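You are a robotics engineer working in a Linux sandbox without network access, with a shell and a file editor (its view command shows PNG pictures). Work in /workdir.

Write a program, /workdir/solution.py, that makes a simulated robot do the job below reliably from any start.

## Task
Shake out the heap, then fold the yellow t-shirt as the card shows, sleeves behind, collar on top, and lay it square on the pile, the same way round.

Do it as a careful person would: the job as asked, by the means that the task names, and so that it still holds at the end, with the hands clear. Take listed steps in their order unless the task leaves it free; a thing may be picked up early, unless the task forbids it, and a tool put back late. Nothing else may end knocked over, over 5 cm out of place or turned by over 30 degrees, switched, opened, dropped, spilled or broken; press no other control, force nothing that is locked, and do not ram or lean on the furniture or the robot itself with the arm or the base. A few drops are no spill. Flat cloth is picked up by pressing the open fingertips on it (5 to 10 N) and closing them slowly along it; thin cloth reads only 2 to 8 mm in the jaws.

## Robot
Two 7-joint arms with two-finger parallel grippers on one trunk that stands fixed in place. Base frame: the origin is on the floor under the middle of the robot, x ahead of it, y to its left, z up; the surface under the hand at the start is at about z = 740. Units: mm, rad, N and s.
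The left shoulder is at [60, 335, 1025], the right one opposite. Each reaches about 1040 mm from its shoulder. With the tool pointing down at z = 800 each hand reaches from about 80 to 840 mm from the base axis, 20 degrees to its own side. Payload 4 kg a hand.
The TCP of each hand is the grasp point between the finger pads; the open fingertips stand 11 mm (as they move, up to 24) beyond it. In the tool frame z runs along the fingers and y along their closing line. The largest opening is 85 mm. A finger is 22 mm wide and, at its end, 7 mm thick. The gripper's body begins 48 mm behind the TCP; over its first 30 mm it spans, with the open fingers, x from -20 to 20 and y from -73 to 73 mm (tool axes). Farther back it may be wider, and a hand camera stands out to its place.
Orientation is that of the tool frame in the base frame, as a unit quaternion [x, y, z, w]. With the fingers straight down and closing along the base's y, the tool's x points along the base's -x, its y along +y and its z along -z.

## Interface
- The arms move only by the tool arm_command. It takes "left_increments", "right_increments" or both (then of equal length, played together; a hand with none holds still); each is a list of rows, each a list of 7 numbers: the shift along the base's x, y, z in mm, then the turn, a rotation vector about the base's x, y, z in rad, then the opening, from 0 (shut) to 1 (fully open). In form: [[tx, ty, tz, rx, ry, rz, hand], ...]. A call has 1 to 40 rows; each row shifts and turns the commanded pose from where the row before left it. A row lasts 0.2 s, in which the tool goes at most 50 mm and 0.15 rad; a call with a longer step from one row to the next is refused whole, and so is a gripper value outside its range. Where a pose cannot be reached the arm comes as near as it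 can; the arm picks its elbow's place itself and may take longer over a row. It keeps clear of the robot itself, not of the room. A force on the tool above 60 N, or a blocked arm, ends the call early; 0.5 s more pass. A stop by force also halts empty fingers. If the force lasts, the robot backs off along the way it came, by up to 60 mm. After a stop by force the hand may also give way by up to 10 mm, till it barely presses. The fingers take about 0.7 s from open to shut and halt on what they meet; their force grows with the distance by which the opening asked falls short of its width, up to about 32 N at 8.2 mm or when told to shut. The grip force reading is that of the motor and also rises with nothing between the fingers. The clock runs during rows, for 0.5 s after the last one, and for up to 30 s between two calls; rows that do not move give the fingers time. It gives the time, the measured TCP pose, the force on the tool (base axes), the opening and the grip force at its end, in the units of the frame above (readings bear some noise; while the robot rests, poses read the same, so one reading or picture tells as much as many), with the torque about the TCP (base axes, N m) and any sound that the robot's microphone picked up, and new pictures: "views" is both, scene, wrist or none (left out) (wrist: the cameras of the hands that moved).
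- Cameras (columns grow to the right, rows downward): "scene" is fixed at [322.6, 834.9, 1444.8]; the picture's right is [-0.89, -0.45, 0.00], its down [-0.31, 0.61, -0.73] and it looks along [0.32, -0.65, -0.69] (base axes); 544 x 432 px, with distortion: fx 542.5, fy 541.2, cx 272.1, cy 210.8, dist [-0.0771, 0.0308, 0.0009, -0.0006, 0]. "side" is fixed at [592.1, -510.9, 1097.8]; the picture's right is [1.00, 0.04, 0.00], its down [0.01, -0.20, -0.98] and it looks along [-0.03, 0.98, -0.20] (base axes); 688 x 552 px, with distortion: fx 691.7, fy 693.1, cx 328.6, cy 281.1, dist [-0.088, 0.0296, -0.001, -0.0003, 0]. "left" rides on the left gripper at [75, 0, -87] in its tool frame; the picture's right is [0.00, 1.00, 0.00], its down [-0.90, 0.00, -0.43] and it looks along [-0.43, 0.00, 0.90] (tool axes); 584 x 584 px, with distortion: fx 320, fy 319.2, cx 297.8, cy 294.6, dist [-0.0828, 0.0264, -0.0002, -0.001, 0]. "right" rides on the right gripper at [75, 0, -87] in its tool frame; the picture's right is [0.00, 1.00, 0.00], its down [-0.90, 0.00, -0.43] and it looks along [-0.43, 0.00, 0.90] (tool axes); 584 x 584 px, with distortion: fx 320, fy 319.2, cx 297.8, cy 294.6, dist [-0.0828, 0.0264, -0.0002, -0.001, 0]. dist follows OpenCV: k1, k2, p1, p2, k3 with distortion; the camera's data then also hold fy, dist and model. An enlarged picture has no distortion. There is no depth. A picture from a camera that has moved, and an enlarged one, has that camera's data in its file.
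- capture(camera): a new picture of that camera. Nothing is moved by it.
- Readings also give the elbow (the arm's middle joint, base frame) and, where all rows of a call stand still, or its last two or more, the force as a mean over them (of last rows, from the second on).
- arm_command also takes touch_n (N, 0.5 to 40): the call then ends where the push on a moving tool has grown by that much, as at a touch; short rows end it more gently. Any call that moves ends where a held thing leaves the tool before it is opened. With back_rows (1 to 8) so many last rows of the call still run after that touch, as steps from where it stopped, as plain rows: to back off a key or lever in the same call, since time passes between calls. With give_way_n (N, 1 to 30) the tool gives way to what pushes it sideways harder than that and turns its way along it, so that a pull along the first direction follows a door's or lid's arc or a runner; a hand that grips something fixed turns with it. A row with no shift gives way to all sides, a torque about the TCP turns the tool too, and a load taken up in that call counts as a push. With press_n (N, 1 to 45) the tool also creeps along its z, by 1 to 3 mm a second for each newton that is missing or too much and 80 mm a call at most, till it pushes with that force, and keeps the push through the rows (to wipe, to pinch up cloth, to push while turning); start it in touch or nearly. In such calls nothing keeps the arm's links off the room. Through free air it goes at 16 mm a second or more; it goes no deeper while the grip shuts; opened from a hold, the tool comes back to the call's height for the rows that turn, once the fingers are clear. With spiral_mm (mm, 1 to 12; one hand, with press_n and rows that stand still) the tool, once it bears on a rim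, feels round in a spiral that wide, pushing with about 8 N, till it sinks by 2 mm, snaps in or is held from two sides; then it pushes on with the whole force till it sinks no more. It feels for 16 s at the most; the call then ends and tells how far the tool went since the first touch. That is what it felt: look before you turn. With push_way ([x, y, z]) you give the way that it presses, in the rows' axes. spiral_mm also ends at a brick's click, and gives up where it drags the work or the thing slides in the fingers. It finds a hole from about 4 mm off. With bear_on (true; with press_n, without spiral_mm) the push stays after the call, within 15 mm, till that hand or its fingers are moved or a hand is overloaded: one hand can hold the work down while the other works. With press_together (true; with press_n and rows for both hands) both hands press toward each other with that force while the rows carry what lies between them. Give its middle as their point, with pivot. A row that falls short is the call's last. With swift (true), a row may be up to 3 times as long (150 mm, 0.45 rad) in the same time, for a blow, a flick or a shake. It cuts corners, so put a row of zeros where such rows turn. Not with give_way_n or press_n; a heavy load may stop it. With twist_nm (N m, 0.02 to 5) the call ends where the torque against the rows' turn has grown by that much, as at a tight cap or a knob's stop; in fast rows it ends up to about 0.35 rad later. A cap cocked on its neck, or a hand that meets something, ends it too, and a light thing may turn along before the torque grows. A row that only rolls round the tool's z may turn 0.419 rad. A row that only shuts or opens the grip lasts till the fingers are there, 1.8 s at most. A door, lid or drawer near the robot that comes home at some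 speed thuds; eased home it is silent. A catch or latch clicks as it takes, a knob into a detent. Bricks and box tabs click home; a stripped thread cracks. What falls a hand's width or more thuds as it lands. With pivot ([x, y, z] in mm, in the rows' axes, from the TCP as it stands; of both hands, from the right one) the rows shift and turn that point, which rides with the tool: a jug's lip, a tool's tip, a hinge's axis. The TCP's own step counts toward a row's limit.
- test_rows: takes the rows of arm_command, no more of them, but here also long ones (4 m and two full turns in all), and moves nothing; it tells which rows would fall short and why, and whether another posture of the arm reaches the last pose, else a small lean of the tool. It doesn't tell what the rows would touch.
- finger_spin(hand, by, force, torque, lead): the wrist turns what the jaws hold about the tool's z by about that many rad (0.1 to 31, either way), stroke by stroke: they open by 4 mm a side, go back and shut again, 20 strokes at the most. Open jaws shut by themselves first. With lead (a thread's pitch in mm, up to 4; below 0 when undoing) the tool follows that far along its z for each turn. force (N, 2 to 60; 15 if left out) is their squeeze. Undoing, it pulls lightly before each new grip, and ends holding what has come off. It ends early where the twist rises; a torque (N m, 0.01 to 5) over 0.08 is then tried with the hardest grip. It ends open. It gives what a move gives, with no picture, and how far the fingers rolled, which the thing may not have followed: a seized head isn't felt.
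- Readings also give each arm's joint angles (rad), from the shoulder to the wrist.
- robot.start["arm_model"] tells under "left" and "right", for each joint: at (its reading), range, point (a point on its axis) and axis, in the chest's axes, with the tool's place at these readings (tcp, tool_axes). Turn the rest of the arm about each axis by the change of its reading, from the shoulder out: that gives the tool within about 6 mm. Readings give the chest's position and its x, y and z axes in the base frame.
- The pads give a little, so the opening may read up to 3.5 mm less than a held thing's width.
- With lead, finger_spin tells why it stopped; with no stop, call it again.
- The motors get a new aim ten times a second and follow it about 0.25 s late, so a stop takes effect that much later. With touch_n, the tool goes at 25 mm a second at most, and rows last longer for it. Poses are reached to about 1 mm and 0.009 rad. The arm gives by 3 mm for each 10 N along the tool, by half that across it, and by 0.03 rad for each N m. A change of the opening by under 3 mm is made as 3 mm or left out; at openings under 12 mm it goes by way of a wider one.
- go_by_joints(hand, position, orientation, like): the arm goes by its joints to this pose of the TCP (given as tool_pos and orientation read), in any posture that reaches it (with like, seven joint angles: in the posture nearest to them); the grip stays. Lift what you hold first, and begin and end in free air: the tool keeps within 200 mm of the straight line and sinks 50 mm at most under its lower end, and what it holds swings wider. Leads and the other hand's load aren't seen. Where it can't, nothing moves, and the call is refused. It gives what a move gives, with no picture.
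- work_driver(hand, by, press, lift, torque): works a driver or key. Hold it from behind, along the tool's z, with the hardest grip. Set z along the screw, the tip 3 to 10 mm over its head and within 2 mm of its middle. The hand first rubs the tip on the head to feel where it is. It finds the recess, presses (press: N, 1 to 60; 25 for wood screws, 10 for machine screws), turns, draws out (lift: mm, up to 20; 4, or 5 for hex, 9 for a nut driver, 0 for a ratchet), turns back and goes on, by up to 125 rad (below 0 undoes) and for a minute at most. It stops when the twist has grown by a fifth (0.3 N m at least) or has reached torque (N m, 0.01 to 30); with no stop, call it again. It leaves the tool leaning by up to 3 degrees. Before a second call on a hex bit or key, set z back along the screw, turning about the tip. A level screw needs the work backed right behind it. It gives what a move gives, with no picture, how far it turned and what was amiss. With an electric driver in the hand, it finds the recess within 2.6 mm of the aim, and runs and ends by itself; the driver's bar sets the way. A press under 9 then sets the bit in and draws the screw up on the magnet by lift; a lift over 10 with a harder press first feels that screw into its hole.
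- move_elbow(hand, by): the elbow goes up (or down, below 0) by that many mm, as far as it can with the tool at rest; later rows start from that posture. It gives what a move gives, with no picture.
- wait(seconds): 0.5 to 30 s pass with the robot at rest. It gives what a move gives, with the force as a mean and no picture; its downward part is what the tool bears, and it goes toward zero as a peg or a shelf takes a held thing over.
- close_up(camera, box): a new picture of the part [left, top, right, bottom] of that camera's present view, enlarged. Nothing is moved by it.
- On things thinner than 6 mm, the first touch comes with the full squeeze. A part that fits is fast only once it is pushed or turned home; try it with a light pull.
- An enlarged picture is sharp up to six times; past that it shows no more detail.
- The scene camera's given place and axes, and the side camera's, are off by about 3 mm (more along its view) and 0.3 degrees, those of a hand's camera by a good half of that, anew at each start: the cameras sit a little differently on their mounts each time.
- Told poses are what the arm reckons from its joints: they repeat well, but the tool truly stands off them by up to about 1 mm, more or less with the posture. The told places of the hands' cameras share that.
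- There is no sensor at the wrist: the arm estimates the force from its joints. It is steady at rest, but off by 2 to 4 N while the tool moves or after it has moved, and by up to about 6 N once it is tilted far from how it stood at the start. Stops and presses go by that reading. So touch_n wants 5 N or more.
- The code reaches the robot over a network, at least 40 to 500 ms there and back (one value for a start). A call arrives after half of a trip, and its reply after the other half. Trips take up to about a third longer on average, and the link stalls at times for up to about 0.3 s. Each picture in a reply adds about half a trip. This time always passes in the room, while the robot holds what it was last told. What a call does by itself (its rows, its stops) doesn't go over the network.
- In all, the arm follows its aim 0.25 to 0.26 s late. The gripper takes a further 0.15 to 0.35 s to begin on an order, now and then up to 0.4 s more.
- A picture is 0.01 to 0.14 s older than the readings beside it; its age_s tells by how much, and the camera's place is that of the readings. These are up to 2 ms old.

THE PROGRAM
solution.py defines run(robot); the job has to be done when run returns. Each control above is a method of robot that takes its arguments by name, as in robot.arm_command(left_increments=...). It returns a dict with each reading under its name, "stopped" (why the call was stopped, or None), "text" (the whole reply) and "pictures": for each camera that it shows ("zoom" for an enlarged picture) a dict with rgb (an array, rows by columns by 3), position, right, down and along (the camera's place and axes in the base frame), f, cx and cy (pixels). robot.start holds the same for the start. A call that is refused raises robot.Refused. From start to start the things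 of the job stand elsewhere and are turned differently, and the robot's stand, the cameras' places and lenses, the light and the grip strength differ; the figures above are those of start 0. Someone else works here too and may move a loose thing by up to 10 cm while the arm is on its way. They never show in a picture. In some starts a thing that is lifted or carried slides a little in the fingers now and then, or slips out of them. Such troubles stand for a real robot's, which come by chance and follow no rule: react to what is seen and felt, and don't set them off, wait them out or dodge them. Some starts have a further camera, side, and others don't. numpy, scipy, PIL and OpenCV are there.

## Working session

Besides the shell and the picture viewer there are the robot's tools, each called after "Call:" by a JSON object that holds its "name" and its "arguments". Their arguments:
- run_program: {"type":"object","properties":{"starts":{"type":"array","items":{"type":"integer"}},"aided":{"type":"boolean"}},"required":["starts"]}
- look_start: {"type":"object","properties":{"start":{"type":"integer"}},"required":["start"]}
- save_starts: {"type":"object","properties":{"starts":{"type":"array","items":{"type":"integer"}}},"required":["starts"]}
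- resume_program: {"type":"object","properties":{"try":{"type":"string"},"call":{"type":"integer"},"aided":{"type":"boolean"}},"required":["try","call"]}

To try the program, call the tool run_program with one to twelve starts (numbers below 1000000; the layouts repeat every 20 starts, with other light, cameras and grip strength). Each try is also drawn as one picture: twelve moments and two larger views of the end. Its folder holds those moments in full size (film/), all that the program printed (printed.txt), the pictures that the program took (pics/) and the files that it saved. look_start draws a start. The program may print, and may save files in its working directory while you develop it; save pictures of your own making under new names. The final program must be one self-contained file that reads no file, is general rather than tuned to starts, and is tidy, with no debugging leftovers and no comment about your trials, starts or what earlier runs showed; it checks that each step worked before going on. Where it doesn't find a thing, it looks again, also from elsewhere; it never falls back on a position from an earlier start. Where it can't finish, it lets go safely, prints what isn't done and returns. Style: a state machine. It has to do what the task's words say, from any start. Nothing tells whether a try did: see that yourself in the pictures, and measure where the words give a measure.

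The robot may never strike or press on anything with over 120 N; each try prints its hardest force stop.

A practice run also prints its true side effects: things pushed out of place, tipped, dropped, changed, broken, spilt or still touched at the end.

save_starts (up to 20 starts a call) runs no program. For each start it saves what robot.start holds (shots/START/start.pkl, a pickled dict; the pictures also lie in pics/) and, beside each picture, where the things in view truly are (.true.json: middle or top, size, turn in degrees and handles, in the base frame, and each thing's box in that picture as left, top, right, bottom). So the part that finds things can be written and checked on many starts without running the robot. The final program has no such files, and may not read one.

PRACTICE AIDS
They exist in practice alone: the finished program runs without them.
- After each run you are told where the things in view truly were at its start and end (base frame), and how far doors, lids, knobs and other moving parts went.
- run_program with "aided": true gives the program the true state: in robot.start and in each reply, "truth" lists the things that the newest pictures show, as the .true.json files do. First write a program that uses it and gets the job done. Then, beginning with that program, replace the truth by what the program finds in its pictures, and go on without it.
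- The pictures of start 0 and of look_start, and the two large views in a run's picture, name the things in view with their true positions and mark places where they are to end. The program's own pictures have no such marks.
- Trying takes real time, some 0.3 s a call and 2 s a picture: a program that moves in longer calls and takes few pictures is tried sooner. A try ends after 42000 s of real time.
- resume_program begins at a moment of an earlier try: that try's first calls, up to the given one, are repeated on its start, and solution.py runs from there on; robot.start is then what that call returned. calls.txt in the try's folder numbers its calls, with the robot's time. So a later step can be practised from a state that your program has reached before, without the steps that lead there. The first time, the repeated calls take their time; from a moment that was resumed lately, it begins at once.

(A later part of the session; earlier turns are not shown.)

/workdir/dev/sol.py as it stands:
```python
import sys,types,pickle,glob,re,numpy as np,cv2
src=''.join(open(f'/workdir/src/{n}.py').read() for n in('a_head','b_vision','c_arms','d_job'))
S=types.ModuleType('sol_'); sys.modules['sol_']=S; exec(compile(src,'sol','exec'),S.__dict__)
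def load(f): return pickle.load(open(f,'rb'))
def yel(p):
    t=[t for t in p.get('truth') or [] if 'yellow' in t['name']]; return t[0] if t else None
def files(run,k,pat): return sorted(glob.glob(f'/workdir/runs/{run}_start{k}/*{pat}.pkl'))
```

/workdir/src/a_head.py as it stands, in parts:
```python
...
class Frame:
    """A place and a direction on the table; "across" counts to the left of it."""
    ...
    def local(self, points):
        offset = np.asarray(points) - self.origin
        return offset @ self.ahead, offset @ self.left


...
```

View /workdir/out/a.png

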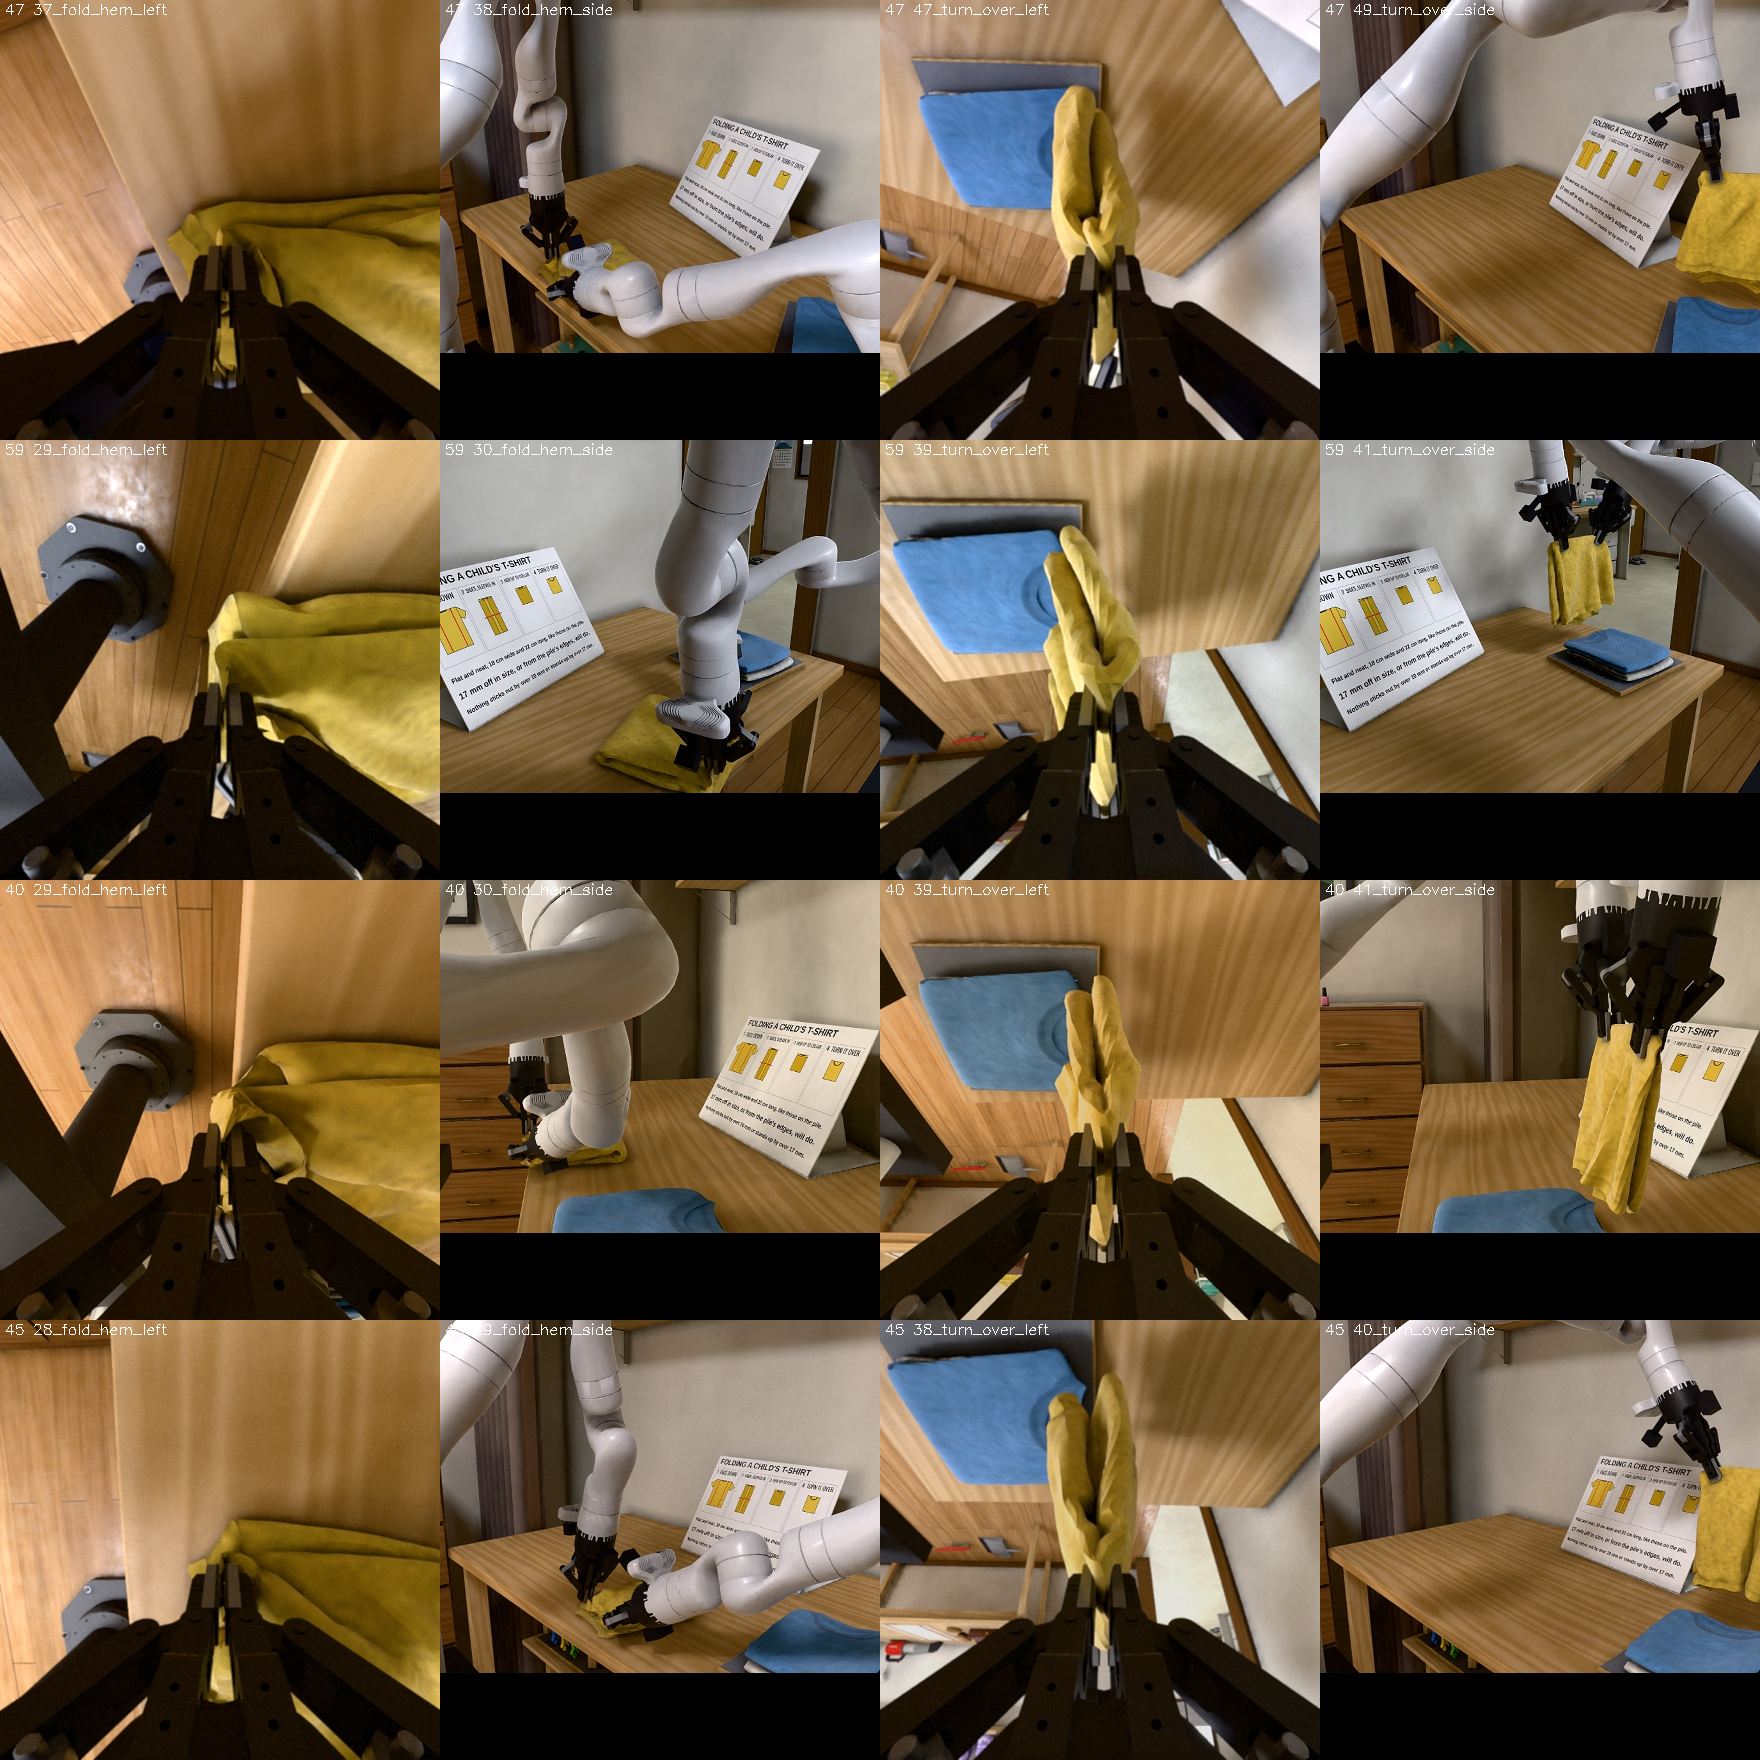

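```bash
cd /workdir/dev && cat > t_hang2.py <<'EOF'
import sys
from sol import *
run=sys.argv[1]
for k in sys.argv[2].split(','):
    fs=files(run,k,'inspect_rightzoom')
    if not fs: continue
    p=load(fs[0]); b=[t for t in p['truth'] if 'blue' in t['name']][0]; F=S.Frame(np.array(b['centre'][:2]),b['yaw']+90)
    loc=lambda p:tuple(np.round(F.local(np.array(p[:2]))).astype(int).tolist())+(int(p[2]-796),)
    y=yel(p); order=np.argsort([-loc(c)[1] for c in y['own_corners'][:2]])
    for f in files(run,k,'turn_over_left')+fs[:1]:
        y=yel(load(f))
        if y: print(k,f[-22:-4].rjust(18),'neck',loc(y['neck']),'hemLR',*[loc(y['own_corners'][i]) for i in order],'tips',*[loc(c) for c in y['own_corners'][2:]])
EOF
python3 t_hang2.py 012 40,44,45,48,49,41,47,51,58,59; head -c 1500 ../runs/012_start42/calls.txt
```

```text
40 /39_turn_over_left neck (143, 13, 32) hemLR (124, 50, 21) (117, -34, 35) tips (124, 52, 132) (124, -29, 134)
40 /42_turn_over_left neck (101, 5, 1) hemLR (111, 56, 5) (91, -42, 8) tips (11, 53, 12) (2, -31, 13)
40 _inspect_rightzoom neck (102, 5, 1) hemLR (111, 56, 4) (91, -42, 8) tips (12, 53, 12) (2, -31, 13)
44 /39_turn_over_left neck (160, 27, 56) hemLR (103, 32, 39) (124, -4, 32) tips (119, 32, 159) (135, -35, 155)
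44 /42_turn_over_left neck (84, 22, 22) hemLR (91, 31, 8) (107, -15, 9) tips (-5, 39, 16) (-19, -38, 16)
44 _inspect_rightzoom neck (84, 21, 21) hemLR (91, 31, 8) (107, -15, 8) tips (-5, 38, 17) (-17, -38, 16)
45 /38_turn_over_left neck (158, 12, 27) hemLR (95, 48, 40) (138, -27, 40) tips (130, 17, 132) (130, -3, 105)
45 /41_turn_over_left neck (104, 4, 1) hemLR (83, 40, 1) (54, -40, 19) tips (3, 15, 29) (10, -7, 37)
45 _inspect_rightzoom neck (108, 4, 1) hemLR (83, 40, 1) (57, -39, 17) tips (5, 15, 30) (14, -6, 37)
48 /38_turn_over_left neck (145, 15, 30) hemLR (103, 70, 26) (110, -53, 25) tips (126, 61, 124) (128, -40, 127)
48 /41_turn_over_left neck (105, 6, 1) hemLR (100, 81, 8) (94, -74, 9) tips (19, 64, 19) (10, -43, 12)
48 _inspect_rightzoom neck (106, 7, 1) hemLR (99, 82, 7) (95, -74, 8) tips (19, 63, 19) (10, -42, 13)
49 /43_turn_over_left neck (143, -3, 23) hemLR (104, 10, 32) (109, -29, 36) tips (133, 65, 151) (127, -55, 123)
49 /46_turn_over_left neck (97, -5, 7) hemLR (93, 25, 7) (77, -36, 12) tips (-18, 71, 17) (10, -63, 14)
49 _inspect_rightzoom neck (99, -5, 4) hemLR (93, 24, 6) (79, -36, 10) tips (-16, 72, 20) (10, -64, 14)
41 /35_turn_over_left neck (142, 22, 4) hemLR (114, 74, 62) (109, -31, 62) tips (140, 70, 124) (127, -10, 117)
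41 /38_turn_over_left neck (126, 6, -7) hemLR (44, 113, -7) (35, -42, 12) tips (17, 62, 19) (6, -17, 23)
41 _inspect_rightzoom neck (126, 6, -11) hemLR (44, 114, -9) (38, -42, 8) tips (21, 62, 16) (11, -17, 24)
47 /47_turn_over_left neck (138, 5, 16) hemLR (101, 85, 40) (111, -25, 45) tips (132, 4, 70) (130, -46, 130)
47 /50_turn_over_left neck (112, -8, 0) hemLR (62, 129, -3) (42, -44, 17) tips (59, -1, 12) (3, -41, 19)
47 _inspect_rightzoom neck (114, -8, 0) hemLR (64, 127, -9) (44, -45, 17) tips (60, 0, 11) (5, -41, 20)
51 /35_turn_over_left neck (153, 11, 19) hemLR (90, 83, 57) (125, -50, 34) tips (138, 45, 139) (137, -24, 132)
51 /38_turn_over_left neck (113, 10, 1) hemLR (53, 95, -13) (72, -61, 14) tips (3, 52, 23) (10, -24, 12)
51 _inspect_rightzoom neck (114, 11, 1) hemLR (53, 95, -14) (74, -61, 12) tips (3, 52, 23) (10, -24, 13)
58 /35_turn_over_left neck (141, 49, 20) hemLR (105, 81, 60) (126, -42, 53) tips (146, 32, 118) (125, -26, 102)
58 /38_turn_over_left neck (117, 48, -3) hemLR (41, 97, -7) (72, -69, 12) tips (19, 36, 20) (31, -24, 13)
58 _inspect_rightzoom neck (118, 47, -4) hemLR (41, 97, -7) (71, -70, 8) tips (20, 37, 20) (32, -24, 12)
59 /39_turn_over_left neck (132, 29, 15) hemLR (112, 50, 33) (87, -89, 59) tips (142, 28, 130) (111, -32, 103)
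59 /42_turn_over_left neck (119, 26, -3) hemLR (95, 52, 7) (30, -98, 13) tips (16, 34, 14) (24, -26, 13)
59 _inspect_rightzoom neck (119, 27, -4) hemLR (96, 52, 7) (32, -99, 11) tips (16, 34, 13) (25, -26, 13)
1 5.0 s arm_command
2 5.0 s capture
3 6.5 s arm_command
4 6.6 s capture
5 8.2 s arm_command
6 8.2 s capture
7 8.3 s close_up
8 9.5 s arm_command
9 9.6 s capture
10 9.6 s close_up
11 11.8 s arm_command
12 11.8 s capture
13 12.0 s capture
14 12.1 s close_up
15 17.5 s arm_command
16 24.4 s arm_command
17 27.5 s arm_command
18 28.4 s arm_command
19 29.3 s arm_command
20 31.0 s arm_command
21 31.8 s arm_command
22 35.0 s arm_command
23 42.4 s arm_command
24 44.9 s arm_command
25 49.5 s arm_command
26 49.5 s capture
27 49.7 s capture
28 49.8 s close_up
29 54.5 s arm_command
30 57.1 s arm_command
31 61.9 s arm_command
32 65.2 s arm_command
33 69.5 s arm_command
34 71.6 s arm_command
35 74.9 s arm_command
36 74.9 s capture
37 75.1 s capture
38 75.2 s close_up
39 78.9 s arm_command
40 81.4 s arm_command
41 85.0 s arm_command
42 87.3 s arm_command
43 89.7 s arm_command
44 89.8 s capture
45 89.9 s capture
46 90.0 s close_up
47 93.5 s arm_command
48 100.2 s arm_command
49 103.8 s arm_command
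50 105.8 s arm_command
51 107.9 s arm_command
52 108.0 s capture
53 108.1 s capture
54 108.2 s close_up
55 111.8 s arm_command
56 114.2 s arm_command
57 116.4 s arm_command
58 118.9 s arm_command
59 121.8 s arm_command
60 121.9 s capture
61 122.1 s capture
62 122.1 s close_up
63 125.8 s arm_command
64 128.4 s arm_command
65 130.6 s arm_command
66 133.1 s arm_command
67 135.9 s arm_command
68 135.9 s capture
69 136.1 s capture
70 136.2 s close_up
71 140.4 s arm_command
72 143.5 s arm_command
73 148.1 
```

```bash
cd /workdir; wc -l src/*.py dev/exp8.py dev/exp_base.py; cat src/a_head.py
```

```text
   78 src/a_head.py
  184 src/b_vision.py
  214 src/c_arms.py
  565 src/d_job.py
   66 dev/exp8.py
   41 dev/exp_base.py
 1148 total
"""Shake out a heaped t-shirt, fold it as the card shows and lay it on the pile.

Lengths are in mm and angles in degrees, in the robot's base frame.
"""
import enum
import itertools
import math
from dataclasses import dataclass
from functools import partial

import cv2
import numpy as np
from scipy import ndimage, signal
from scipy.spatial.transform import Rotation

HANDS = ("left", "right")
UP = np.array([0.0, 0.0, 1.0])
TABLE = 740.0

# The shirt lying flat, and the folded size and tolerance that the card gives.
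SHIRT_LENGTH, SHIRT_WIDTH = 440.0, 320.0
SLEEVE_TIP = (90.0, 245.0)          # below the top, and out from the middle
FOLDED_LENGTH, FOLDED_WIDTH = 220.0, 180.0
TOLERANCE = 17.0


# ---------------------------------------------------------------- geometry

def unit(angle):
    return np.array([math.cos(math.radians(angle)), math.sin(math.radians(angle))])


def heading(vector):
    return math.degrees(math.atan2(vector[1], vector[0]))


def wrap(angle, period=360.0):
    return (angle + period / 2) % period - period / 2


def norm(vector):
    return float(np.linalg.norm(vector))


@dataclass
class Frame:
    """A place and a direction on the table; "across" counts to the left of it."""
    origin: np.ndarray
    angle: float

    @property
    def ahead(self):
        return unit(self.angle)

    @property
    def left(self):
        return unit(self.angle + 90)

    def at(self, along, across=0.0):
        return self.origin + self.ahead * along + self.left * across

    def local(self, points):
        offset = np.asarray(points) - self.origin
        return offset @ self.ahead, offset @ self.left


@dataclass
class Box(Frame):
    """A rectangle about its middle, with its length along the direction."""
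    length: float
    width: float

    def distance(self, points):
        along, across = self.local(points)
        return np.hypot(np.maximum(abs(along) - self.length / 2, 0),
                        np.maximum(abs(across) - self.width / 2, 0))
```

```bash
cd /workdir; cat src/c_arms.py
```

```text
# -------------------------------------------------------------------- arms
# A pose is [x, y, z, yaw, lean x, lean y] of the shut fingertips. The hand's camera stands
# on the side of the yaw, the jaws close across it, and the fingers point toward the lean.

SHOULDERS = {"left": np.array([60.0, 335.0, 1025.0]), "right": np.array([60.0, -335.0, 1025.0])}
UPPER_ARM, FOREARM, WRIST_TO_TIP = 420.8, 314.4, 331.5
TCP_TO_TIP = 22.0
FULL_OPENING = 85.0


class Trouble(Exception):
    """A step didn't go as meant; the hands may still hold cloth."""


class Missed(Trouble):
    """A pinch caught too little; the shirt still lies where it did."""


def pose(point, z, yaw, lean=(0.0, 0.0)):
    return np.array([point[0], point[1], z, yaw, lean[0], lean[1]], float)


def shifted(target, sideways=(0.0, 0.0), up=0.0):
    return target + pose(sideways, up, 0.0)


def tilt_of(lean):
    return Rotation.from_rotvec([lean[1], -lean[0], 0.0], degrees=True)


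def rotation_of(target):
    return tilt_of(target[4:]) * Rotation.from_euler("ZX", [target[3], 180], degrees=True)


def bearing(hand, point):
    return heading(point[:2] - SHOULDERS[hand][:2])


def reachable(hand, target):
    tilt = math.radians(norm(target[4:]))
    fingers = np.append(unit(heading(target[4:])) * math.sin(tilt), -math.cos(tilt))
    arm = target[:3] - WRIST_TO_TIP * fingers - SHOULDERS[hand]
    length = norm(arm)
    if not 270 < length < 717:
        return False
    line = arm / length
    upward = UP - line * line[2]
    along = (length ** 2 + UPPER_ARM ** 2 - FOREARM ** 2) / (2 * length)
    elbow = along * line + upward / norm(upward) * math.sqrt(max(UPPER_ARM ** 2 - along ** 2, 0))
    return (arm - elbow) @ fingers / FOREARM > math.cos(1.98)


def within_reach(hand, target):
    """The pose, leaning away from the shoulder as much more as the arm needs."""
    outward = unit(bearing(hand, target))
    for extra in range(80):
        candidate = target + pose((0, 0), 0, 0, outward * extra)
        if reachable(hand, candidate):
            return candidate
    return target


def pinch_pose(hand, point, level, yaw, lean=0.0):
    """The reachable pose nearest to that yaw and lean with both fingertips equally low."""
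    options = itertools.product(range(-60, 61, 3), range(-30, 67, 2))
    for turn, tilt in sorted(options, key=lambda o: abs(o[0]) + 0.5 * abs(o[1] - lean)):
        candidate = pose(point, level, yaw + turn, unit(yaw + turn) * tilt)
        if abs(yaw + turn - bearing(hand, point)) < 165 and reachable(hand, shifted(candidate, up=8)):
            return candidate
    raise Trouble(f"the {hand} hand can't reach {np.round(point)}")


def finger_length(opening):
    """How far the fingertips stand beyond the TCP; they swing forward as they close."""
    return math.sqrt(57.1 ** 2 - (opening / 2 - 5.4) ** 2) - 32.4


@dataclass
class Way:
    """Poses that hands go to together, in steps of at most that length."""
    poses: dict
    step: float = 45.0
    opening: float = None


class Arms:
    PRESS = 7.0

    def __init__(self, robot):
        self.robot = robot
        self.reading = robot.start
        self.opening = {hand: min(robot.start[hand + "_grip_width"], FULL_OPENING) for hand in HANDS}
        self.pose = {}
        self.misses = 0
        self.read_poses(HANDS)

    def measured(self, hand):
        rotation = Rotation.from_quat(self.reading[hand + "_orientation"])
        fingers = rotation.apply(UP)
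        tip = np.array(self.reading[hand + "_tool_pos"]) + TCP_TO_TIP * fingers
        lean = unit(heading(fingers)) * math.degrees(math.acos(np.clip(-fingers[2], -1, 1)))
        yaw = heading((tilt_of(lean).inv() * rotation).apply([1, 0, 0]))
        if hand in self.pose:
            near = self.pose[hand][3]
        else:
            roll = math.degrees(self.reading[hand + "_joint angles"][6])
            near = bearing(hand, tip) + (-roll if hand == "left" else roll)
        return pose(tip, tip[2], near + wrap(yaw - near), lean)

    def read_poses(self, hands):
        self.pose.update({hand: self.measured(hand) for hand in hands})

    def send(self, rows, **options):
        for first in range(0, len(next(iter(rows.values()))), 40):
            self.reading = self.robot.arm_command(
                **{hand + "_increments": rows[hand][first:first + 40] for hand in rows}, **options)
            if self.reading["stopped"]:
                self.read_poses(rows)
                raise Trouble(str(self.reading["stopped"]))

    def rows_to(self, hand, target, count):
        poses = np.linspace(self.pose[hand], target, count + 1)
        rotations = [rotation_of(p) for p in poses]
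        places = [p[:3] - TCP_TO_TIP * r.apply(UP) for p, r in zip(poses, rotations)]
        return np.array([[*(places[i + 1] - places[i]), *(rotations[i + 1] * rotations[i].inv()).as_rotvec()]
                         for i in range(count)])

    def move(self, *ways, swift=False):
        rows = {hand: [] for hand in HANDS if any(hand in way.poses for way in ways)}
        limits = np.array([49.5, 0.147]) * (3 if swift else 1)
        for way in ways:
            targets = {hand: way.poses.get(hand, self.pose[hand]) for hand in rows}
            farthest = max(norm(targets[hand][:3] - self.pose[hand][:3]) for hand in rows)
            count = max(math.ceil(farthest / way.step), 1)
            while True:
                parts = {hand: self.rows_to(hand, targets[hand], count) for hand in rows}
                sizes = np.linalg.norm(np.vstack(list(parts.values())).reshape(-1, 2, 3), axis=2)
                excess = (sizes / limits).max()
                if excess <= 1:
                    break
                count = max(count + 1, int(count * excess))
            for hand in rows:
                if way.opening is not None and hand in way.poses:
                    self.opening[hand] = way.opening
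                rows[hand] += [[*map(float, row), self.opening[hand] / FULL_OPENING] for row in parts[hand]]
                self.pose[hand] = np.array(targets[hand], float)
        self.send(rows, **({"swift": True} if swift else {}))
        if any(norm(self.measured(hand)[:3] - self.pose[hand][:3]) > 14 for hand in rows):
            self.reading = self.robot.wait(seconds=0.6)
            self.read_poses(rows)

    def offset(self, hands, sideways=(0.0, 0.0), up=0.0):
        return {hand: within_reach(hand, shifted(self.pose[hand], sideways, up)) for hand in hands}

    def holds(self, hand):
        return self.opening[hand] == 0 and self.reading[hand + "_grip_width"] > 1.0

    def check_hold(self, hands):
        for hand in hands:
            if not self.holds(hand):
                raise Trouble(f"the {hand} hand holds no cloth")

    def tension(self):
        line = self.pose["left"][:3] - self.pose["right"][:3]
        pull = np.subtract(self.reading["right_wrist_force"], self.reading["left_wrist_force"])
        return float(pull @ line) / norm(line) / 2

    def pinch(self, targets, opening, clearance=100.0, thickness=1.0):
        """Press the open fingertips on the cloth and shut them on at least that thickness."""
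        def above(height):
            poses = {}
            for hand, target in targets.items():
                tilt = math.radians(norm(target[4:]))
                lowest = (finger_length(opening) - TCP_TO_TIP) * math.cos(tilt) + 9 * math.sin(tilt)
                poses[hand] = shifted(target, up=height + lowest)
            return poses

        high = {hand: within_reach(hand, target) for hand, target in above(clearance).items()}
        self.move(Way(high, opening=opening), Way(above(30)), Way(above(7), step=12))
        self.read_poses(targets)
        if max(norm(self.pose[hand][:2] - targets[hand][:2]) for hand in targets) > 15:
            raise Trouble("a hand didn't get to the cloth")
        still = [0.0] * 6
        rows = [still + [opening / FULL_OPENING]] * 5 + [still + [0.0]] * 2
        self.opening.update(dict.fromkeys(targets, 0.0))
        self.send(dict.fromkeys(targets, rows), press_n=self.PRESS, push_way=[0, 0, -1])
        self.read_poses(targets)
        for hand in targets:
            if self.reading[hand + "_grip_width"] <= thickness:
                self.misses += 1
                self.let_go(targets, opening)
                raise Missed(f"the {hand} hand caught too little cloth")
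        self.misses = 0

    def let_go(self, hands, opening, sweep=(0.0, 0.0), rise=0.0):
        """Open, brush the pinched edge flat with a low sweep, and lift clear."""
        self.move(Way(self.offset(hands), opening=opening),
                  Way(self.offset(hands, sweep, rise), step=12),
                  Way(self.offset(hands, sweep, rise + 25), step=25),
                  Way(self.offset(hands, sweep, rise + 100)))

    def picture(self, hand, points=None):
        """A picture from that hand's camera, enlarged on those points if any are given."""
        picture = self.robot.capture(camera=hand)["pictures"][hand]
        if points is not None:
            pixels = project(picture, points)
            side = picture["rgb"].shape[0] - 1
            size = min(np.ptp(pixels, axis=0).max(), side)
            corner = np.clip((pixels.min(0) + pixels.max(0) - size) / 2, 0, side - size)
            box = [int(v) for v in (*corner, *(corner + size))]
            picture = self.robot.close_up(camera=hand, box=box)["pictures"]["zoom"]
        return picture
```

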